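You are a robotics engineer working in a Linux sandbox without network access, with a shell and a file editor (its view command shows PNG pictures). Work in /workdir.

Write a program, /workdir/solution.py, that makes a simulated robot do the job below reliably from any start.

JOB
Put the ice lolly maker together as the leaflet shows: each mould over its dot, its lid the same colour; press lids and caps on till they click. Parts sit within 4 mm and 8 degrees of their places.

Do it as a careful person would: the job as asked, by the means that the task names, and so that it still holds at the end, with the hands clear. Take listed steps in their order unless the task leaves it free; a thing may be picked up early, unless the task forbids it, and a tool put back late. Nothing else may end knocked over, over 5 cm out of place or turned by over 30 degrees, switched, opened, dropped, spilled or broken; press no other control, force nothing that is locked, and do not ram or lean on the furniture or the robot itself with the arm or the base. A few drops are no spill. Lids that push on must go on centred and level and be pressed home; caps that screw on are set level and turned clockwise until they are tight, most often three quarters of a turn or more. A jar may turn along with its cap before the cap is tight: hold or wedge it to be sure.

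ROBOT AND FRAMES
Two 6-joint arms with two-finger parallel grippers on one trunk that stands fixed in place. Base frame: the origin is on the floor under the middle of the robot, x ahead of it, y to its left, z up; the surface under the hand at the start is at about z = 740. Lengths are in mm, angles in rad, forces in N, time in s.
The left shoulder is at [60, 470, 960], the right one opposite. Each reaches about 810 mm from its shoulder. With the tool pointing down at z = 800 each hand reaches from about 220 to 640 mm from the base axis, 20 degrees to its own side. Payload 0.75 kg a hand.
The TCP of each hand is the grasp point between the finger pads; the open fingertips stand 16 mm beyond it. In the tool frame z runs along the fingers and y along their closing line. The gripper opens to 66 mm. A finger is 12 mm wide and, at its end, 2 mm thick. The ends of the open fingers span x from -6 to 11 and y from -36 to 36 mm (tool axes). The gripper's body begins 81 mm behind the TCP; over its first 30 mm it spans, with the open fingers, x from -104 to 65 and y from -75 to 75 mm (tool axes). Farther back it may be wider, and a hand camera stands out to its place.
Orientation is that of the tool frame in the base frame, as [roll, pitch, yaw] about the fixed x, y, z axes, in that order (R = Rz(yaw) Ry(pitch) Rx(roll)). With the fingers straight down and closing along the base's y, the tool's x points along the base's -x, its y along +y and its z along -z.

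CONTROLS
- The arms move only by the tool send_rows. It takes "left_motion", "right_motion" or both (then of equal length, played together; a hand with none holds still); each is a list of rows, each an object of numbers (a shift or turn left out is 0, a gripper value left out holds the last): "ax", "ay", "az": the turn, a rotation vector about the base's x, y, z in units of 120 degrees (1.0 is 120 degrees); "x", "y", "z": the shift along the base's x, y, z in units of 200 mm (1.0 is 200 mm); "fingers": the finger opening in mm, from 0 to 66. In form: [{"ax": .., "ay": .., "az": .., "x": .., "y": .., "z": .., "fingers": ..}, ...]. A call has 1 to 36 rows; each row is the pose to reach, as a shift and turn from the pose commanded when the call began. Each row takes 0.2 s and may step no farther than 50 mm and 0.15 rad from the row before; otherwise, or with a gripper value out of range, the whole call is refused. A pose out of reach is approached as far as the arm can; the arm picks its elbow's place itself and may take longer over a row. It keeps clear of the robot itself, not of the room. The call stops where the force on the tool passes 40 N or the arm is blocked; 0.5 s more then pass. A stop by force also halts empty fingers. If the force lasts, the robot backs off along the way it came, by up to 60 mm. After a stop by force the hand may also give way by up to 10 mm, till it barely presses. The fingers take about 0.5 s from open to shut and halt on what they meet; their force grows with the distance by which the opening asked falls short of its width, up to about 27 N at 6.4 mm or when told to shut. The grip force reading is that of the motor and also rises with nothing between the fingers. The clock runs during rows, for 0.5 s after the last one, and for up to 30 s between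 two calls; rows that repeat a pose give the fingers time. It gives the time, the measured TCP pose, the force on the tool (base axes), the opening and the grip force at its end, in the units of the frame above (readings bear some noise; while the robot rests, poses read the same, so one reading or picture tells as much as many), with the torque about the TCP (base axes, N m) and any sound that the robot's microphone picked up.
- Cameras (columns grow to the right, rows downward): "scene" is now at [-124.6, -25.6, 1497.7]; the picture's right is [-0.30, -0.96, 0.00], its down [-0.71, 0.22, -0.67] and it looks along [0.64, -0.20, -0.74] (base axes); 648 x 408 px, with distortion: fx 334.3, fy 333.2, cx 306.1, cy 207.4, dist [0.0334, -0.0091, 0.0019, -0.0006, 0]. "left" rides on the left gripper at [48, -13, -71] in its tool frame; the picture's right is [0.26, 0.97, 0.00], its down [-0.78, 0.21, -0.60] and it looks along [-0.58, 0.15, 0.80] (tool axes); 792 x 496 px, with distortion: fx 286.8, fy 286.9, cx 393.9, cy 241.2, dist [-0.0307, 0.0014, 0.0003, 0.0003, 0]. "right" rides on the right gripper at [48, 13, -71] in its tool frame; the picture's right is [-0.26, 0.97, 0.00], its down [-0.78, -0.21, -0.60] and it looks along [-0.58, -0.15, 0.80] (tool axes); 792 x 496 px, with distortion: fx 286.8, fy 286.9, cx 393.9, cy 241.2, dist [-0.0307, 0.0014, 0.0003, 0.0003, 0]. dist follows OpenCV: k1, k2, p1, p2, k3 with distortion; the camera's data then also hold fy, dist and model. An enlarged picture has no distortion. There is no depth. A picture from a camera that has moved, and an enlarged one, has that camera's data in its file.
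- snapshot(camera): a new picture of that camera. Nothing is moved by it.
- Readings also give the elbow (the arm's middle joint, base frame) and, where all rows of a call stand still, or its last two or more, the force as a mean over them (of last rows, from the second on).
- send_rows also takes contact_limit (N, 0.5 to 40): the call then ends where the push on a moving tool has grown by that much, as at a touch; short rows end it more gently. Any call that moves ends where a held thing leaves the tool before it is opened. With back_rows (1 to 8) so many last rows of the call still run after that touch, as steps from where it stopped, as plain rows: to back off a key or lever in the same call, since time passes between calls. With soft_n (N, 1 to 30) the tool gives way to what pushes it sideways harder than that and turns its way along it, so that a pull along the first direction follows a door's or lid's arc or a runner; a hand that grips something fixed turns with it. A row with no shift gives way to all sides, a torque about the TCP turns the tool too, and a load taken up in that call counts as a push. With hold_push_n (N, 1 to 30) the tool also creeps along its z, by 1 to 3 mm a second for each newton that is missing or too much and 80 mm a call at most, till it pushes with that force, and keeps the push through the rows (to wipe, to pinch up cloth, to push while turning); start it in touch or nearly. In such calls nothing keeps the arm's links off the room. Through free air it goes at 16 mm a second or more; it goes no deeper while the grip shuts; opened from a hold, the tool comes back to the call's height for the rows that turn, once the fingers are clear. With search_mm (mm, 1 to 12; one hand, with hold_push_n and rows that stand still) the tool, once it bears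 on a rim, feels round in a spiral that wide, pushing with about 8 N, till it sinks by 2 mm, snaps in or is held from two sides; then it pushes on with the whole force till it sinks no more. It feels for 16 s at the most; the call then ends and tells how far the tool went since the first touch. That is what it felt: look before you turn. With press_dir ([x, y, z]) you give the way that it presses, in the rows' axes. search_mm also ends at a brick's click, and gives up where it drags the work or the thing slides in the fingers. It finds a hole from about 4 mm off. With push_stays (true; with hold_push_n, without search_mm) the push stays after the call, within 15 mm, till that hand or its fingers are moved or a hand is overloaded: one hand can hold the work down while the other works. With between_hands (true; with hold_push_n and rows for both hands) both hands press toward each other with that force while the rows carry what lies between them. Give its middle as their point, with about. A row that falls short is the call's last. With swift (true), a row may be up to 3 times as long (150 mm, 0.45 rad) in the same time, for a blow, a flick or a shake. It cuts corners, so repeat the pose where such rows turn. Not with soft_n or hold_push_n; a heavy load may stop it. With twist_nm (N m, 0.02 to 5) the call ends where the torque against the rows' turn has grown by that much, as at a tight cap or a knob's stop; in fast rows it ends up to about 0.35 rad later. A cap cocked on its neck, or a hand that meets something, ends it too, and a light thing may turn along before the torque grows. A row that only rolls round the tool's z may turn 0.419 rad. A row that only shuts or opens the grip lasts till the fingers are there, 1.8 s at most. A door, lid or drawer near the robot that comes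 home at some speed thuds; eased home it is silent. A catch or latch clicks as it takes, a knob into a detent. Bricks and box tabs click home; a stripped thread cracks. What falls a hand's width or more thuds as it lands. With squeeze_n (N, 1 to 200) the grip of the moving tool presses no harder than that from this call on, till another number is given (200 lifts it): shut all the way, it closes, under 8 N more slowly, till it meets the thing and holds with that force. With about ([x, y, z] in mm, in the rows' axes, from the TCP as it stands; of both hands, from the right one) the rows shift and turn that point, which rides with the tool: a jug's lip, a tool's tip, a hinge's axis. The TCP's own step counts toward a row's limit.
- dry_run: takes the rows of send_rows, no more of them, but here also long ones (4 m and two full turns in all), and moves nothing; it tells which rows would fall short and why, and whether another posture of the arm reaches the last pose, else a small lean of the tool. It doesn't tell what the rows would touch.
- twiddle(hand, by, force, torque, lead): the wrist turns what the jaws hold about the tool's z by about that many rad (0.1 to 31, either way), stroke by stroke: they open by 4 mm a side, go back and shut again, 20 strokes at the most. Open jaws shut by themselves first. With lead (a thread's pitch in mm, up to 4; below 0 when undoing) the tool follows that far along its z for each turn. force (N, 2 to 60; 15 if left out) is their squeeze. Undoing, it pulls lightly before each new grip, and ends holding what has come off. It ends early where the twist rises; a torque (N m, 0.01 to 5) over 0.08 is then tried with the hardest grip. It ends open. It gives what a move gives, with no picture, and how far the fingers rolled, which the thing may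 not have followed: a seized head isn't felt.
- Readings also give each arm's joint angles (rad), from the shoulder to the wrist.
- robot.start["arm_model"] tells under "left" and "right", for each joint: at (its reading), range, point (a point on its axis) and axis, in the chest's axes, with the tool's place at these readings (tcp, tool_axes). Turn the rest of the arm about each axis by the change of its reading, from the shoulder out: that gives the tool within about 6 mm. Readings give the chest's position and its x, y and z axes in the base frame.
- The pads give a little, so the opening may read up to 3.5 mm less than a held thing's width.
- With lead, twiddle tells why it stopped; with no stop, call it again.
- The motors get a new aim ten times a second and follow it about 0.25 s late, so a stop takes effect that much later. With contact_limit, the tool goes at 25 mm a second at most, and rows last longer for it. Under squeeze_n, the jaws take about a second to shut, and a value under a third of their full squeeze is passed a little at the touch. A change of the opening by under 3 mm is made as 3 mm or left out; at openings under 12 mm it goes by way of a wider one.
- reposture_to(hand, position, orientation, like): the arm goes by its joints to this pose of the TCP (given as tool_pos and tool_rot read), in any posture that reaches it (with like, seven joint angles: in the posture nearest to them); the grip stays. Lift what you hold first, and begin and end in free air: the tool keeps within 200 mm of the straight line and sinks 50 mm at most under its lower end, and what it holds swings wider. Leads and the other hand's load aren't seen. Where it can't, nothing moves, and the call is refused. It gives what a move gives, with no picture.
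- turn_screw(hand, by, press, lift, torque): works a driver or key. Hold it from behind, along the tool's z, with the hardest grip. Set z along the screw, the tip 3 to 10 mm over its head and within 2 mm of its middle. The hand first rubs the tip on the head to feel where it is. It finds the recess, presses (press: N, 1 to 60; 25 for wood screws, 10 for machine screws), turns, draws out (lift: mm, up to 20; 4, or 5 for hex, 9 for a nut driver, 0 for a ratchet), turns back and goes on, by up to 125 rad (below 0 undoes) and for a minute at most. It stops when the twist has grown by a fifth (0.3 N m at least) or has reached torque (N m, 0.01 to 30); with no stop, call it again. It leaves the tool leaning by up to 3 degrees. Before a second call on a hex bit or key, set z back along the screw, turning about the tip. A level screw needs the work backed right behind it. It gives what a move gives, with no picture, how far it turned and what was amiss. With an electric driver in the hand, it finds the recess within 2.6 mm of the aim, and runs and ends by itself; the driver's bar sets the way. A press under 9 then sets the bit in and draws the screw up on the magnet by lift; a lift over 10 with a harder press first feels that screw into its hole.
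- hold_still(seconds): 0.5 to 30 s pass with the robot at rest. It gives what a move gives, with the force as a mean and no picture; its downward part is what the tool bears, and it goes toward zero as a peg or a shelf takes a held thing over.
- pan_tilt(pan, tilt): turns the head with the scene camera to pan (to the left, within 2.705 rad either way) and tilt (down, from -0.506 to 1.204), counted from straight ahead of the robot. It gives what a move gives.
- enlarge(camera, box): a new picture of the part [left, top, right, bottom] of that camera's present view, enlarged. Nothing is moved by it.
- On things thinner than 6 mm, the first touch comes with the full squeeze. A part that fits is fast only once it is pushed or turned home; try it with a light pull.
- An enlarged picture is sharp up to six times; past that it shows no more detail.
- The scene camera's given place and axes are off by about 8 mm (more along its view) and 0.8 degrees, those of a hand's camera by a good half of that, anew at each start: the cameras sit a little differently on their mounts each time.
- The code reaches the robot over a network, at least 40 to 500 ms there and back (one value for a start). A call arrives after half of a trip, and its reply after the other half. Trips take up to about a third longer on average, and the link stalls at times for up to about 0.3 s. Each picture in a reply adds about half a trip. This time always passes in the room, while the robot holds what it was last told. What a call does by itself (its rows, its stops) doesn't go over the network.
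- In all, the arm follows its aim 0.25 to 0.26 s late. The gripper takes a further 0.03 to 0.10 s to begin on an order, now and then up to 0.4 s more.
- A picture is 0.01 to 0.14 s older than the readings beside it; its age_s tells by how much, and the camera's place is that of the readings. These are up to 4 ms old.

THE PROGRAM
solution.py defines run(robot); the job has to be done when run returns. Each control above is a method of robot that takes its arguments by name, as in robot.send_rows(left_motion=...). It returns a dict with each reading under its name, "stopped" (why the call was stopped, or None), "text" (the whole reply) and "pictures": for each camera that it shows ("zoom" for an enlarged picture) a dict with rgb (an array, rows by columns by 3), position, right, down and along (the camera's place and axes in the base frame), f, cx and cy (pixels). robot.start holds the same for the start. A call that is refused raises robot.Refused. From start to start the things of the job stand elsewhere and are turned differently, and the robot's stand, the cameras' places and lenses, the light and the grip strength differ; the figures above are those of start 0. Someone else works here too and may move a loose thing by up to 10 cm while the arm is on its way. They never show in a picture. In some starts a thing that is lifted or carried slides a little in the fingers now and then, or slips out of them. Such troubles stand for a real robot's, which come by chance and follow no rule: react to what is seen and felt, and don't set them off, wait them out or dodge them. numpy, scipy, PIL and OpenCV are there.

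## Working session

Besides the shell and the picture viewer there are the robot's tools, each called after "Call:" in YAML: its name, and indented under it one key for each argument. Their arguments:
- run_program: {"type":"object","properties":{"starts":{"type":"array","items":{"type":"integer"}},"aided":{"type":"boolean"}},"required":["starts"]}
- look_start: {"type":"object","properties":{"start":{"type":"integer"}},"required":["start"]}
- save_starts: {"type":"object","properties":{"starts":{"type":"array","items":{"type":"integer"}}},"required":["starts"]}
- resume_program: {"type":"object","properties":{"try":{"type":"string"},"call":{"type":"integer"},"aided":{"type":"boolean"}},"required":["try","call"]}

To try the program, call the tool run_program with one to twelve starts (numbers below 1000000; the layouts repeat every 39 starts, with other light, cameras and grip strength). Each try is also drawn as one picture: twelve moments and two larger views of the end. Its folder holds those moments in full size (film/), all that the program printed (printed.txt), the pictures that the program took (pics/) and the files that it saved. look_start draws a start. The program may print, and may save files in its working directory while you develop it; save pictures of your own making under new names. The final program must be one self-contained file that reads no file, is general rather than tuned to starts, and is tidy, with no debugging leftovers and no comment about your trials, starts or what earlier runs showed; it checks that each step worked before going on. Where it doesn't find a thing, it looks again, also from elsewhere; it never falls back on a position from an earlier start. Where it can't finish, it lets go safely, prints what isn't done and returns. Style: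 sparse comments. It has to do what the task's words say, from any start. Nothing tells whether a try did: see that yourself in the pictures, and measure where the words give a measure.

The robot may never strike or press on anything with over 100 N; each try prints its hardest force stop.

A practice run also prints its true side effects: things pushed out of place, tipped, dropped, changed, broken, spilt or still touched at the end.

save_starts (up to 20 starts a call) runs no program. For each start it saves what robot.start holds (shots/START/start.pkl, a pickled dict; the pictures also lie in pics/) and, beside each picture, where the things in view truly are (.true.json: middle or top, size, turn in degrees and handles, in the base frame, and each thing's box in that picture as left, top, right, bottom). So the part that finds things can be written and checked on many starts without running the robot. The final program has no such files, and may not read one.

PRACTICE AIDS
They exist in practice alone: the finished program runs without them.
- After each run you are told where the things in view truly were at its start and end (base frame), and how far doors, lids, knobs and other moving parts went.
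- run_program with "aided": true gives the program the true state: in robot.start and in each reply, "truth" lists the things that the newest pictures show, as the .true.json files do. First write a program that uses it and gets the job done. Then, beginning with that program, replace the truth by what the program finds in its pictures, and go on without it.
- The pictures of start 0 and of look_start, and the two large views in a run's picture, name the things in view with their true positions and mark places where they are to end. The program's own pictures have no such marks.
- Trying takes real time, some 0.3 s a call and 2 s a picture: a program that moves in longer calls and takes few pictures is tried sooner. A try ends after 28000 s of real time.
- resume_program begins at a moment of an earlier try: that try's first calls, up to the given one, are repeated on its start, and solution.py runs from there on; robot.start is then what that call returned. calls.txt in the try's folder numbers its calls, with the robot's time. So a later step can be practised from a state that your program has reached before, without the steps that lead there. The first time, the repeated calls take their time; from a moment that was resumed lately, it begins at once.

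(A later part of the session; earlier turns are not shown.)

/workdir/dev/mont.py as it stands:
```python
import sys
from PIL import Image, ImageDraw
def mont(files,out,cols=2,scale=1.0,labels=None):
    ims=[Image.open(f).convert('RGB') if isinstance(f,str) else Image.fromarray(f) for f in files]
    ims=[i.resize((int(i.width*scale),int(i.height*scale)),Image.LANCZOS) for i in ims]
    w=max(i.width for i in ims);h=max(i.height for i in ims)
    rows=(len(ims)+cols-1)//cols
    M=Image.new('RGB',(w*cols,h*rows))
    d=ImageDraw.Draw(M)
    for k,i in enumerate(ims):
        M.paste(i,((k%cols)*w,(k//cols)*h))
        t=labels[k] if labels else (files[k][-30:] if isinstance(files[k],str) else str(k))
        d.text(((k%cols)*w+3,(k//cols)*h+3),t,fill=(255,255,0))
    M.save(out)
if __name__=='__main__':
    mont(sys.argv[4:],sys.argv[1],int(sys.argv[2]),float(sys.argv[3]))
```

```bash
cd /workdir && ls -la . src dev runs v | head -120 && cat src/a_shapes.py
```

```text
.:
total 40
drwxr-xr-x  9 agent agent 4096 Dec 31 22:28 .
drwxr-xr-x 22 root  root  4096 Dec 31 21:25 ..
drwxr-xr-x  2 agent agent 4096 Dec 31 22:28 dev
drwxr-xr-x  2 agent agent 4096 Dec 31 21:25 pics
drwxr-xr-x  7 agent agent 4096 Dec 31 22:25 runs
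drwxr-xr-x 22 agent agent 4096 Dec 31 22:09 shots
-rw-r--r--  1 agent agent 3114 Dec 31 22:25 solution.py
drwxr-xr-x  2 agent agent 4096 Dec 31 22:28 src
drwxr-xr-x  3 agent agent 4096 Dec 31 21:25 start0
drwxr-xr-x  2 agent agent 4096 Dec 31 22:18 v

dev:
total 64
drwxr-xr-x 2 agent agent 4096 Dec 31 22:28 .
drwxr-xr-x 9 agent agent 4096 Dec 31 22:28 ..
-rw-r--r-- 1 agent agent 2147 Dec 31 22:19 base.py
-rw-r--r-- 1 agent agent 1114 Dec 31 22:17 chk.py
-rw-r--r-- 1 agent agent  740 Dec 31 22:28 common.py
-rw-r--r-- 1 agent agent 2868 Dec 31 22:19 errm.py
-rw-r--r-- 1 agent agent 3050 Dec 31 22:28 fing.py
-rw-r--r-- 1 agent agent 4318 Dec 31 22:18 geo1.py
-rw-r--r-- 1 agent agent 2131 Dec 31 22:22 geo2.py
-rw-r--r-- 1 agent agent  841 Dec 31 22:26 geo3.py
-rw-r--r-- 1 agent agent  480 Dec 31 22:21 hyst.py
-rw-r--r-- 1 agent agent 1519 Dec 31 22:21 kin0.py
-rw-r--r-- 1 agent agent  781 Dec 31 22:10 mont.py
-rw-r--r-- 1 agent agent  975 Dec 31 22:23 reach.py
-rw-r--r-- 1 agent agent 3855 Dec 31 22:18 vis0.py

runs:
total 28
drwxr-xr-x 7 agent agent 4096 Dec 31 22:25 .
drwxr-xr-x 9 agent agent 4096 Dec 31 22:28 ..
drwxr-xr-x 4 agent agent 4096 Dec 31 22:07 001_start0
drwxr-xr-x 4 agent agent 4096 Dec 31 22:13 003_start0
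drwxr-xr-x 4 agent agent 4096 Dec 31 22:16 004_start0
drwxr-xr-x 4 agent agent 4096 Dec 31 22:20 005_start0
drwxr-xr-x 4 agent agent 4096 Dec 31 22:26 006_start0

src:
total 24
drwxr-xr-x 2 agent agent  4096 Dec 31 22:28 .
drwxr-xr-x 9 agent agent  4096 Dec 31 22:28 ..
-rw-r--r-- 1 agent agent 15270 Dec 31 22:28 a_shapes.py

v:
total 2556
drwxr-xr-x 2 agent agent    4096 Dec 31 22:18 .
drwxr-xr-x 9 agent agent    4096 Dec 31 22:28 ..
-rw-r--r-- 1 agent agent 1727873 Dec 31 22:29 a.png
-rw-r--r-- 1 agent agent  858827 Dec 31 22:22 b.png
-rw-r--r-- 1 agent agent   19073 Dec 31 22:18 geo1.pkl
"""Assembles the ice lolly maker: posts, plate, caps, moulds, lids, sticks.

Every picture is fitted with outline models of the parts. One Kalman filter holds the poses of
the parts together with the errors of both arms and all three cameras.
"""
import itertools

import cv2
import numpy as np
from scipy.spatial.transform import Rotation

UP = np.array([0.0, 0.0, 1.0])
EYE = np.eye(3)
DEG = np.pi / 180
TABLE = 740.0
COLOURS = ("red", "yellow", "green", "blue")
HUE = {"red": 352, "yellow": 46, "green": 115, "blue": 217, "teal": 182}
DOT_X = {"red": -72.0, "yellow": -24.0, "green": 24.0, "blue": 72.0}
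SOCKET_X = 115.0


# ---------------------------------------------------------------- geometry

def rot(v):
    return Rotation.from_rotvec(v).as_matrix()


def rotvec(R):
    return Rotation.from_matrix(R).as_rotvec()


def norm(v):
    return float(np.linalg.norm(v))


def unit(v):
    return v / np.maximum(np.linalg.norm(v, axis=-1, keepdims=True), 1e-9)


def pose(p=(0, 0, 0), R=EYE):
    T = np.eye(4)
    T[:3, :3], T[:3, 3] = R, p
    return T


def inverse(T):
    return pose(-T[:3, :3].T @ T[:3, 3], T[:3, :3].T)


def apply(T, X):
    return np.asarray(X, float) @ T[:3, :3].T + T[:3, 3]


def nudge(T, d):
    """T shifted by d[:3] and turned about its origin by d[3:], both in the parent's axes."""
    return pose(T[:3, 3] + d[:3], rot(d[3:]) @ T[:3, :3])


def twists(origin, axes):
    """Twists about the world's origin for shifts along the axes and turns about them."""
    return np.block([[axes, np.cross(origin, axes.T).T], [np.zeros((3, 3)), axes]])


def lean(T):
    return float(np.arccos(np.clip(T[2, 2], -1, 1)))


def heading(T):
    return float(np.arctan2(T[1, 0], T[0, 0]))


# ---------------------------------------------------------------- shapes

def circle(r, step):
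    n = int(np.clip(2 * np.pi * r / step, 12, 72))
    a = (np.arange(n) + 0.5) * 2 * np.pi / n
    return np.c_[np.cos(a), np.sin(a), 0 * a]


def edge_set(X, N, tone, T=None):
    """Edge points with outward normals, tangents and the tone that lies inside them."""
    return X, N, np.cross(UP, N) if T is None else T, np.full(len(X), tone, "U6")


class Lathe:
    """A solid of revolution. Marks are rings (r, h, side) that get darker toward that side."""

    def __init__(self, outline, colour, marks=(), x=0.0, outlined=True):
        self.r, self.h = np.array(outline, float).T
        self.h = self.h + 1e-3 * np.arange(len(self.h))
        self.colour, self.marks, self.outlined = colour, marks, outlined
        self.at = np.array([x, 0.0, 0.0])

    def edges(self, eye, step):
        eye = eye - self.at
        out = []
        r, h = np.r_[0, self.r, 0], np.r_[self.h[0], self.h, self.h[-1]]
        faces = unit(np.c_[np.diff(h), -np.diff(r)])
        for k in range(1, len(r) - 1 if self.outlined else 1):
            a, b = faces[k - 1], faces[k]
            if a[0] * b[1] - a[1] * b[0] > 0.01:
                N = circle(r[k], step)
                X = N * r[k] + UP * h[k]
                side, rise = ((eye - X) * N).sum(1), eye[2] - h[k]
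                rim = (a[0] * side + a[1] * rise > 0) != (b[0] * side + b[1] * rise > 0)
                out.append(edge_set(X[rim], N[rim], self.colour))
            if b[0] > 0.3 and h[k + 1] - h[k] > 1.5:
                c = (b[0] * r[k] - b[1] * (eye[2] - h[k])) / (b[0] * max(norm(eye[:2]), 1e-3))
                n = int(np.clip((h[k + 1] - h[k]) / step / 1.5, 1, 24))
                t = ((np.arange(n) + 0.5) / n)[:, None]
                for turn in (-1, 1) if abs(c) < 1 else ():
                    w = np.arctan2(eye[1], eye[0]) + turn * np.arccos(c)
                    N = np.array([np.cos(w), np.sin(w), 0])
                    A, B = N * r[k] + UP * h[k], N * r[k + 1] + UP * h[k + 1]
                    out.append(edge_set(A + t * (B - A), N + 0 * t, self.colour, unit(B - A) + 0 * t))
        for radius, height, side in self.marks:
            if eye[2] - height > (0.7 if side < 0 else 0.15) * norm(eye[:2]):
                N = circle(radius, step)
                out.append(edge_set(N * radius + UP * height, N * side, "light"))
        return [(X + self.at, N, T, tone) for X, N, T, tone in out]

    def crossings(self, O, D):
        """Ray parameters at which O + t D is tested, and whether it lies inside there."""
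        O = O - self.at
        nearest = -(O[:, :2] * D[:, :2]).sum(1) / np.maximum((D[:, :2] ** 2).sum(1), 1e-9)
        t = np.c_[(self.h - O[:, 2:]) / np.where(D[:, 2:] == 0, 1e-9, D[:, 2:]), nearest]
        P = O[:, None] + t[..., None] * D[:, None]
        r = np.c_[np.tile(self.r, (len(O), 1)), np.interp(P[:, -1, 2], self.h, self.r, 0, 0)]
        return t, np.hypot(P[..., 0], P[..., 1]) < r


class Slab:
    """A rounded plate with holes (x, r, r of the chamfer) along its middle line."""

    def __init__(self, a, b, corner, low, high, colour, holes=()):
        self.a, self.b, self.corner, self.low, self.high = a, b, corner, low, high
        self.colour, self.holes = colour, holes

    def edges(self, eye, step):
        half = np.array([self.a, self.b, 0]) - [self.corner, self.corner, 0]
        N = circle(self.corner, step)
        X, N = [N * self.corner + np.sign(N) * half], [N]
        for axis, side in itertools.product((0, 1), (-1, 1)):
            t = np.linspace(-1, 1, int(np.clip(2 * half[axis] / step, 4, 50)))[:, None]
            X.append(t * half * EYE[axis] + side * EYE[1 - axis] * (half + self.corner))
            N.append(side * EYE[1 - axis] + 0 * t)
        X, N = np.concatenate(X), np.concatenate(N)
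        facing = (((eye - X) * N).sum(1) > 0) == (eye[2] > self.high)
        X[:, 2] = self.high if self.colour == "white" else np.where(facing, self.low, self.high)
        out = [edge_set(X, N, self.colour)]
        for x, r, wide in self.holes:
            N = circle(r, step)
            X = N * r + [x, 0, self.high - (wide - r)]
            side = -((eye - X) * N).sum(1)
            X[side > 0, 2] = self.low
            over = -side > eye[2] - self.high
            X[over] += (N[over] + UP) * (wide - r)
            out.append(edge_set(X, -N, self.colour))
        return out

    def crossings(self, O, D):
        heights = np.linspace(self.low + 0.05, self.high - 0.05, 3)
        t = (heights - O[:, 2:]) / np.where(D[:, 2:] == 0, 1e-9, D[:, 2:])
        P = O[:, None] + t[..., None] * D[:, None]
        beyond = np.maximum(np.abs(P[..., :2]) - [self.a - self.corner, self.b - self.corner], 0)
        inside = np.linalg.norm(beyond, axis=2) < self.corner
        for x, r, wide in self.holes:
            inside &= np.hypot(P[..., 0] - x, P[..., 1]) > [r, r, wide]
        return t, inside


def solids_of(kind, colour):
    if kind == "base":
        dots = [Lathe([(18, 8.1), (18, 8.2)], c, x=x) for c, x in DOT_X.items()]
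        sockets = [Lathe([(11, 8), (11, 23)], "white", [(6.3, 22.2, -1)], x, False)
                   for x in (-SOCKET_X, SOCKET_X)]
        return [Slab(135, 45, 20, 0, 8, "white")] + dots + sockets
    if kind == "plate":
        holes = [(x, 17.6, 18.6) for x in DOT_X.values()] + [(x, 5.5, 6.3) for x in (-SOCKET_X, SOCKET_X)]
        return [Slab(133, 28, 15, 0, 7, "teal", holes)]
    if kind == "post":
        return [Lathe([(4.8, 0), (5.8, 1), (5.8, 14), (9, 14), (9, 72), (5, 72), (5, 87), (4, 88)], "teal")]
    if kind == "cap":
        return [Lathe([(11, 0), (11, 14), (8, 17)], "white", [(8, 17, 1), (11, 14, 1)], outlined=False)]
    if kind == "mould":
        return [Lathe([(13.5, 0), (17, 71), (20.5, 71), (20.5, 74), (17.5, 74), (17.5, 88)], colour,
                      [(15.3, 88, -1)])]
    if kind == "lid":
        return [Lathe([(21, 0), (21, 13), (8.7, 13), (8.7, 20)], colour, [(4.4, 19, -1)])]
    return [Lathe([(3, 0), (4, 2), (4, 62), (9, 62), (9, 64), (6.5, 64), (8, 92), (7, 98), (4, 102)], "white")]


class Part:
    """A thing with its pose T in the frame of its parent: the table (None), a part or an arm."""

    def __init__(self, kind, colour, index):
        self.kind, self.colour, self.index = kind, colour, index
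        self.name = kind if colour in ("white", "teal") else colour + " " + kind
        self.solids = solids_of(kind, colour)
        body = self.solids[0]
        flat = isinstance(body, Slab)
        self.radius = body.a if flat else body.r.max()
        self.height = body.high if flat else body.h[-1]
        self.T, self.parent, self.known = np.eye(4), None, False

    def edges(self, eye, step):
        sets = [e for solid in self.solids for e in solid.edges(eye, step)]
        sets = sets or [edge_set(np.zeros((0, 3)), np.zeros((0, 3)), "light")]
        return [np.concatenate(column) for column in zip(*sets)]


# Sections of a finger from the tip back: z, x from, x to, y from, y to (beyond the opening).
FINGER = np.array([[16, -6, 6, 0, 2], [-15, -16, 14, 2, 12], [-38, -26, 21, 4, 22],
                   [-50, -31, 30, 5, 26], [-62, -31, 28, 6, 26]], float)
# Straight edges near a fingertip: from, to, outward normal.
FINGER_EDGES = np.array([[[-5.0, 0, 16], [5.0, 0, 16], [0, -1, 0.5]],
                         [[-6.0, 0, 15], [-20, 3.5, -25], [0, -1, 0]],
                         [[6.0, 2, 15], [11, 10, -8], [1, 0, 0]]])


def finger_corners(opening, side):
    return np.array([[[x, side * (opening / 2 + y), z] for x in (x0, x1) for y in (y0, y1)]
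                     for z, x0, x1, y0, y1 in FINGER])


def finger_edges(opening):
    sets = []
    for side, (a, b, n) in itertools.product((-1, 1), FINGER_EDGES):
        flip = np.array([1, side, 1])
        t = np.linspace(0.08, 1, 12)[:, None]
        X = (a + t * (b - a) + [0, opening / 2, 0]) * flip
        sets.append(edge_set(X, unit(n) * flip + 0 * t, "dark", unit(b - a) * flip + 0 * t))
    return [np.concatenate(column) for column in zip(*sets)]


# ---------------------------------------------------------------- pictures

def likeness(rgb, tone):
    """About 1 where the colours have that tone, about 0 elsewhere."""
    rgb = rgb + 4
    if tone == "white":
        return 0.9 * np.log(rgb.min(-1) / 70)
    if tone == "light":
        return 0.9 * np.log(rgb.max(-1) / 70)
    if tone == "dark":
        return -0.6 * np.log(rgb.max(-1) / 70)
    total = rgb.sum(-1)
    a = (rgb[..., 0] - 0.5 * (rgb[..., 1] + rgb[..., 2])) / total
    b = 0.866 * (rgb[..., 1] - rgb[..., 2]) / total
    c, s = np.cos(HUE[tone] * DEG), np.sin(HUE[tone] * DEG)
    return np.clip((a * c + b * s - 1.2 * np.abs(b * c - a * s) - 0.03) / 0.22, 0, 1)


def sample(image, uv, outside=0):
    flat = np.ascontiguousarray(uv, np.float32).reshape(-1, 2)
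    count = len(flat)
    grid = np.concatenate([flat, np.zeros((-count % 512 + 512, 2), np.float32)]).reshape(-1, 512, 2)
    values = cv2.remap(image, grid, None, cv2.INTER_LINEAR, borderValue=outside)
    return values.reshape(-1, *image.shape[2:])[:count].reshape(*uv.shape[:-1], *image.shape[2:])


class View:
    """A picture with its camera; owner is the arm or the head that carries it."""

    def __init__(self, picture, owner, balance):
        self.owner = owner
        self.image = cv2.GaussianBlur(picture["rgb"].astype(np.float32), (0, 0), 0.6) * np.float32(balance)
        u, _, v = np.linalg.svd(np.c_[picture["right"], picture["down"], picture["along"]])
        self.told = pose(picture["position"], u @ v)
        self.T = self.told
        self.f = np.array([picture["f"], picture.get("fy", picture["f"])])
        self.centre = np.array([picture["cx"], picture["cy"]])
        self.dist = np.array(picture.get("dist", np.zeros(5)), float)
        self.free = np.ones(self.image.shape[:2], np.float32)
        self.maps = {}

    @property
    def eye(self):
        return self.T[:3, 3]

    def depth(self, X):
        return (X - self.eye) @ self.T[:3, 2]

    def project(self, X):
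        P = (X - self.eye) @ self.T[:3, :3]
        z = np.maximum(P[..., 2], 1.0)
        x, y = P[..., 0] / z, P[..., 1] / z
        k1, k2, p1, p2 = self.dist[:4]
        r2 = np.minimum(x * x + y * y, 5)
        g = 1 + k1 * r2 + k2 * r2 * r2
        u = x * g + p2 * r2 + 2 * np.clip(p1 * x * y + p2 * x * x, -0.02, 0.02)
        v = y * g + p1 * r2 + 2 * np.clip(p1 * y * y + p2 * x * y, -0.02, 0.02)
        return np.stack([u, v], -1) * self.f + self.centre

    def hit(self, uv, height):
        """Where the rays through these pixels meet a level plane."""
        plain = ((np.asarray(uv, float) - self.centre) / self.f).reshape(-1, 1, 2)
        plain = cv2.undistortPoints(plain, EYE, self.dist).reshape(-1, 2)
        D = np.c_[plain, np.ones(len(plain))] @ self.T[:3, :3].T
        return self.eye + D * ((height - self.eye[2]) / np.minimum(D[:, 2], -1e-3))[:, None]

    def shows(self, X):
        return (sample(self.free, self.project(X)) > 0.99) & (self.depth(X) > 20)

    def map(self, tone):
        if tone not in self.maps:
            self.maps[tone] = likeness(self.image, tone).astype(np.float32)
        return self.maps[tone]

    def normals(self, X, N, T):
        uv = self.project(X)
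        t = unit(self.project(X + 0.05 * T) - uv)
        n = np.c_[-t[:, 1], t[:, 0]]
        n *= np.where(((self.project(X + 0.05 * N) - uv) * n).sum(1) < 0, -1, 1)[:, None]
        return uv, n, t

    def find_edges(self, X, N, T, tones, spread):
        """For each model point the likeliest edge along its normal, and whether there is one."""
        uv, n, t = self.normals(X, N, T)
        reach = int(2.2 * spread) + 4
        k = np.arange(-reach, reach + 0.1, 0.5)
        line = uv[:, None] + k[:, None] * n[:, None]
        colours = sum(sample(self.image, line + d * t[:, None]) for d in (-1, 0, 1)) / 3
        slope = np.pad(np.linalg.norm(colours[:, 2:] - colours[:, :-2], axis=2), ((0, 0), (1, 1)))
        like = np.zeros(slope.shape, np.float32)
        for tone in set(tones):
            like[tones == tone] = likeness(colours[tones == tone], tone)
        drop = np.pad(like[:, :-8] - like[:, 8:], ((0, 0), (4, 4)))
        drop[(tones == "white") | (tones == "light")] *= 2
        peak = (slope >= np.roll(slope, 1, 1)) & (slope > np.roll(slope, -1, 1))
        peak &= (drop > 0.14) & (slope > 2.5) & (sample(self.free, line) > 0.5)
        score = peak * np.minimum(drop, 0.6) * np.sqrt(np.minimum(slope, 30)) * np.exp(-0.5 * (k / spread) ** 2)
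        i, j = np.arange(len(X)), score.argmax(1).clip(1, len(k) - 2)
        a, b, c = slope[i, j - 1], slope[i, j], slope[i, j + 1]
        offset = k[j] + np.clip(0.25 * (a - c) / np.minimum(a - 2 * b + c, -1e-6), -0.25, 0.25)
        return uv + offset[:, None] * n, n, score[i, j] > 0.02

    def contrast(self, X, N, T, tones, shifts, gap):
        """Mean drop of likeness across the outline, for each of these shifts of it."""
        _, n, _ = self.normals(X, N, T)
        uv = self.project(X + shifts[:, None])
        drop = np.zeros(uv.shape[:2], np.float32)
        for tone in set(tones):
            m, image = tones == tone, self.map(tone)
            drop[:, m] = sample(image, uv[:, m] - gap * n[m]) - sample(image, uv[:, m] + gap * n[m])
        drop[:, (tones == "white") | (tones == "light")] *= 2
        free = sample(self.free, uv) > 0.5
        return (np.clip(drop, -0.6, 0.6) * free).sum(1) / (0.6 * np.maximum(free.sum(1), 0.5 * len(X)))
```

```bash
cd /workdir && cat dev/base.py && cat dev/common.py && cat dev/fing.py && cat dev/errm.py && cat dev/kin0.py
```

```text
import numpy as np, pickle, time, os, builtins
_f=open("log.txt","w")
def print(*a): builtins.print(*a,file=_f,flush=True)
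from scipy.spatial.transform import Rotation as Ro
np.set_printoptions(precision=2,suppress=True,linewidth=200)
def toolR(az,tilt=0.0):
    c,s=np.cos(tilt),np.sin(tilt)
    u=np.array([np.cos(az),np.sin(az),0.]);up=np.array([0,0,1.])
    z=s*u-c*up; x=-c*u-s*up
    return np.c_[x,np.cross(z,x),z]
class Bot:
    def __init__(s,robot):
        s.r=robot; s.st=dict(robot.start); s.log=[]; s.n=0
    def pose(s,a):
        return np.array(s.st[a+'_tool_pos'],float),Ro.from_euler('xyz',s.st[a+'_tool_rot']).as_matrix()
    def call(s,name,tag='',**k):
        t=time.time()
        r=getattr(s.r,name)(**k); s.n+=1
        if 'time_s' in r: s.st.update({a:b for a,b in r.items() if a!='pictures'})
        s.log.append(dict(n=s.n,name=name,tag=tag,args=k,reply={a:b for a,b in r.items() if a!='pictures'},st={a:b for a,b in s.st.items() if a not in('pictures','arm_model','text')},pics={c:{a:b for a,b in p.items() if a!='rgb'} for c,p in r.get('pictures',{}).items()},dt=time.time()-t))
        return r
    def rel(s,a,d,rv=np.zeros(3),fingers=None,step=30,hold=1,**k):
        d=np.array(d,float);rv=np.array(rv,float)
        n=max(1,int(np.ceil(max(np.linalg.norm(d)/step,np.linalg.norm(rv)/0.13))))
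        rows=[]
        for i in list(range(1,n+1))+[n]*hold:
            f=i/n
            row=dict(zip(('x','y','z'),map(float,d*f/200)));row.update(zip(('ax','ay','az'),map(float,rv*f/(2*np.pi/3))))
            if fingers is not None: row['fingers']=float(fingers)
            rows.append(row)
        return s.call('send_rows',**{a+'_motion':rows},**k)
    def goto(s,a,p,R,it=1,**k):
        for i in range(it):
            p0,R0=s.pose(a)
            r=s.rel(a,np.array(p)-p0,Ro.from_matrix(R@R0.T).as_rotvec(),**k)
            p1,R1=s.pose(a)
            print(a,'goto',np.array(p),'err',p1-p,np.degrees(Ro.from_matrix(R1@R.T).as_rotvec()),'F',s.st[a+'_ft_force'],r['stopped'],list(r.get('pictures',{})),round(s.log[-1]['dt'],2))
        return r
    def save(s):
        pickle.dump(s.log,open('log.pkl','wb'))
import sys,glob,json,pickle,os
import numpy as np, cv2
np.set_printoptions(precision=2,suppress=True,linewidth=200)
from mont import mont
def source(names=None):
    return '\n\n'.join(open(f).read() for f in sorted(glob.glob('/workdir/src/*.py')) if names is None or os.path.basename(f)[0] in names)
def loadpic(f):
    p=json.load(open(f[:-4]+'.json'));p['rgb']=cv2.imread(f)[...,::-1].copy();return p
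def overlay(v,pts,k=2,cols=None,gain=1.3):
    im=cv2.resize(np.clip(v.image*gain,0,255).astype(np.uint8),None,fx=k,fy=k,interpolation=cv2.INTER_CUBIC)
    for j,X in enumerate(pts):
        for u in v.project(X): cv2.circle(im,tuple(((u+.5)*k-.5).round().astype(int).clip(-9999,9999)),1,(cols or [(255,0,255)]*99)[j],-1)
    return im
from common import *
exec(source('a'))
from scipy.optimize import least_squares
NOM={a:pose([48,13*s,-71],np.linalg.qr(np.array([[-.2545*s,.967,0],[-.776,-.205*s,-.596],[-.5765,-.153*s,.8027]]).T)[0]) for a,s in(('right',1),('left',-1))}
cams=[]
Rm={'left':[],'right':[]}
for s in range(20):
    st=pickle.load(open(f'shots/{s}/start.pkl','rb'))
    for a in('left','right'):
        v=View(st['pictures'][a],None,1);T=inverse(pose(st[a+'_tool_pos'],Rotation.from_euler('xyz',st[a+'_tool_rot']).as_matrix()))@v.told;Rm[a].append(T)
        cams.append(dict(a=a,s=s,v=[(v,st[a+'_opening'])]))
for a in Rm:
    NOM[a]=pose(np.median([T[:3,3] for T in Rm[a]],0),Rotation.from_matrix([T[:3,:3] for T in Rm[a]]).mean().as_matrix());print(a,NOM[a][:3,3],NOM[a][:3,:3].T.round(4).tolist())
for k,a in enumerate(('left','right')):
    for f,o in zip(sorted(glob.glob(f'runs/006_start0/pics/*_{a}.png'))[1:4],(65.9,50,35.9)): cams[k]['v'].append((View(loadpic(f),None,1),o))
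g=np.arange(-14,14.1,1.);S=np.array(list(itertools.product(g,g,g)))
for c in cams:
    v,o=c['v'][0];v.T=NOM[c['a']];E_=finger_edges(o);E_=[e[::2] for e in E_]
    sc=v.contrast(*E_,S,4)-.0003*(S**2).sum(1);c['x']=np.r_[-S[sc.argmax()],0,0,0];c['sc']=sc.max()
def setG(y):
    FINGER_EDGES[0,0]=[-y[0]+1,0,16];FINGER_EDGES[0,1]=[y[0]-1,0,16]
    FINGER_EDGES[1,0]=[-y[1],y[7],15];FINGER_EDGES[1,1]=[y[2],y[3],-25];FINGER_EDGES[2,0]=[y[1],y[4],15];FINGER_EDGES[2,1]=[y[5],y[6],-8]
y0=np.array([6,6,-20,3.5,2,11,10,0.]);y=y0.copy()
for sp in(8,6,4,2,1.5):
    A=[]
    for c in cams:
        for v,o in c['v']:
            v.T=nudge(NOM[c['a']],c['x']);A.append(v.find_edges(*finger_edges(o),sp))
    def res(z):
        setG(z[:8]);out=[(z[:8]-y0)/[.1,1,5,5,1,5,5,.2]];k=0;FE={}
        for j,c in enumerate(cams):
            x=z[8+6*j:14+6*j]*[1,1,1,.01,.01,.01];T=nudge(NOM[c['a']],x);out.append(x/[4.5,4.5,4.5,.008,.008,.008]*.5)
            for v,o in c['v']:
                if o not in FE:FE[o]=finger_edges(o)[0]
                v.T=T;q,n,ok=A[k];k+=1;out.append(((v.project(FE[o])-q)*n).sum(1)*ok)
        return np.concatenate(out)
    z=np.r_[y,np.concatenate([c['x']*[1,1,1,100,100,100] for c in cams])]
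    Sp=np.zeros((len(res(z)),len(z)));Sp[:,:8]=1;o=8
    for j,c in enumerate(cams): n=6+72*len(c['v']);Sp[o:o+n,8+6*j:14+6*j]=1;o+=n
    r=least_squares(res,z,jac_sparsity=Sp,loss='cauchy',f_scale=sp/2.5,max_nfev=25,x_scale='jac');y=r.x[:8];rr=res(r.x)
    for j,c in enumerate(cams):c['x']=r.x[8+6*j:14+6*j]*[1,1,1,.01,.01,.01]
    print(y,np.median(np.abs(rr)),np.mean([a[2].mean() for a in A]))
X=np.array([c['x']*[1,1,1,57.3,57.3,57.3] for c in cams]);print(X[:6],'\n',X[::2].mean(0),X[1::2].mean(0),X.std(0),np.abs(X).max(0));print(np.array([c['sc'] for c in cams]));print(FINGER_EDGES.round(2).tolist())
ims=[]
for c,k in((cams[1],0),(cams[1],3),(cams[6],0),(cams[11],0)):
    v,o=c['v'][k];ims.append(overlay(v,[finger_edges(o)[0],finger_corners(o,1).reshape(-1,3),finger_corners(o,-1).reshape(-1,3)],1,[(255,0,255),(0,255,0),(0,255,0)]))
mont(ims,'v/a.png',2)
import sys;sys.path.insert(0,'dev')
from vis0 import *
from scipy.optimize import least_squares
V,G=pickle.load(open('v/geo1.pkl','rb'))
L=[e for e in pickle.load(open('runs/004_start0/log.pkl','rb')) if e['name']=='snapshot' and 'scene' not in e['pics']]
def frames(q,sg):
    ax=[[0,0,sg],[0,1,0],[0,1,0],[0,0,sg],[0,1,0],[0,0,sg]];off=[[60,-470*sg,960],[0,0,0],[59.5,0,300],[0,0,200],[0,0,100],[0,0,0]]
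    R=np.eye(3);p=np.zeros(3);A=[];P=[]
    for a,o,x in zip(ax,off,q):
        p=p+R@o;A.append(R@a);P.append(p);R=R@rot(np.array(a)*x)
    return p+R@[0,0,199.8],R,np.array(A),np.array(P)
for a,sg in(('right',1),('left',-1)):
    D=[]
    for name,c,R,c0,R0 in V:
        if a not in name: continue
        e=[e for e in L if a in e['pics'] and np.allclose(e['pics'][a]['position'],c0)][0]
        s=e['st'];q=np.delete(s[a+'_joint angles'],2)
        p,Rt,A,P=frames(q,sg)
        # lever arms of gravity
        ms=[(0.8,(P[1]+P[2])/2),(0.8,(P[2]+P[4])/2),(0.9,P[4]+Rt@[-15,0,80])]
        tau=np.array([sum(np.cross(x-P[j],[0,0,-9.81*m])@A[j]/1000 for k,(m,x) in enumerate(ms) if k>=[0,0,1,2,2,2][j]) for j in range(6)])
        D.append((q,A,P,Rt,tau,c,R,c0,R0,p,np.array(s[a+'_ft_force'])))
    def design(d,mode):
        q,A,P,Rt,tau,c,R,c0,R0,p,F=d
        J=np.c_[np.cross(A,c0-P),A*200].T
        M=np.zeros((6,6));M[:3,:3]=Rt;M[3:,3:]=Rt*200
        cols=[J*0.0175,M*[1,1,1,.005,.005,.005]]
        if 'g' in mode: cols.append((J*tau*0.01)[:,1:5])
        if 'w' in mode: cols.append(np.c_[np.r_[np.eye(3),np.zeros((3,3))],np.r_[np.cross(UP,c0-[404,-16,0]),UP*200]*.0175])
        if 't' in mode: cols.append(np.array([np.r_[np.cross(e,c0-P[0]),e*200]*.0175 for e in np.eye(3)[:2]]).T)
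        if 'k' in mode: cols.append(np.r_[c0-[404,-16,750],0,0,0][:,None]*.01)
        if 'p' in mode: cols.append(np.array([np.r_[np.cross(e,c0-p),e*200]*.0175 for e in np.eye(3)]).T)
        if 's' in mode: cols.append((J*np.tanh(tau/.05)*0.01)[:,3:5])
        if 'c' in mode: cols+= [J*np.sin(q)*.01,J*np.cos(q)*.01]
        if 'f' in mode:
            tf=np.cross(A,p-P)@F/1000;cols.append((J*tf*0.01)[:,:3])
        return np.concatenate(cols,1)
    y=np.concatenate([np.r_[d[5]-d[7],rotvec(d[6]@d[8].T)*200] for d in D])
    for mode in('t','gt','gwt','gwtk','gwp','gwtp','gwtf','gwts'):
        X=np.concatenate([design(d,mode) for d in D]);x=np.linalg.solve(X.T@X+.02*np.eye(X.shape[1]),X.T@y)
        r=(y-X@x).reshape(-1,6);r[:,3:]*=57.3/200
        print(a,mode,r.std(0),'\n     ',x if 'c' not in mode else '')
    print(np.array([d[4] for d in D]).mean(0),np.array([d[4] for d in D]).std(0))
    X=np.concatenate([design(d,'gwt') for d in D]);x=np.linalg.solve(X.T@X+.02*np.eye(X.shape[1]),X.T@y)
    r=(y-X@x).reshape(-1,6);r[:,3:]*=57.3/200
    for k,d in enumerate(D):
        print(r[k],'c',d[7].round(0),'dq',(d[0]-D[k-1][0]).round(2),'F',d[10])
from vis0 import *
def frames(q,sg):
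    ax=[[0,0,sg],[0,1,0],[0,1,0],[0,0,sg],[0,1,0],[0,0,sg]];off=[[60,-470*sg,960],[0,0,0],[59.5,0,300],[0,0,200],[0,0,100],[0,0,0]]
    R=np.eye(3);p=np.zeros(3);A=[];P=[]
    for a,o,x in zip(ax,off,q):
        p=p+R@o;A.append(R@a);P.append(p);R=R@rot(np.array(a)*x)
    return p+R@[0,0,199.8],R,np.array(A),np.array(P)
def ik(p,R,q,sg):
    q=q.copy()
    for i in range(20):
        p0,R0,A,P=frames(q,sg);J=np.c_[np.cross(A,p0-P),A*200].T
        q+=np.linalg.solve(J.T@J+1*np.eye(6),J.T@np.r_[p-p0,rotvec(R@R0.T)*200])
    return q
def series(run,a,start):
    sg=1 if a=='right' else -1
    L=pickle.load(open(run+'/log.pkl','rb'));st=pickle.load(open(f'shots/{start}/start.pkl','rb'))
    pc=np.array(st[a+'_tool_pos']);Rc=Ro.from_euler('xyz',st[a+'_tool_rot']).as_matrix();out=[]
    for e in L:
        rows=e['args'].get(a+'_motion')
        if rows:
            r=rows[-1];pc=pc+200*np.array([r[k] for k in'xyz']);Rc=rot(np.array([r[k] for k in('ax','ay','az')])*2*np.pi/3)@Rc
        elif e['name']!='hold_still': continue
        s=e['st'];q=np.delete(s[a+'_joint angles'],2);p,R,A,P=frames(q,sg)
        tau=np.cross(A,p-P)@s[a+'_ft_force']/1000+A@s[a+'_moment']
        ms=[(0.8,(P[1]+P[2])/2),(0.8,(P[2]+P[4])/2),(0.9,P[4]+R@[-15,0,80])]
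        g=np.array([sum(np.cross(x-P[j],[0,0,-9.81*m])@A[j]/1000 for k,(m,x) in enumerate(ms) if k>=[0,0,1,2,2,2][j]) for j in range(6)])
        out.append((q,ik(pc,Rc,q,sg),tau,g))
    return [np.array(x) for x in zip(*out)]
```

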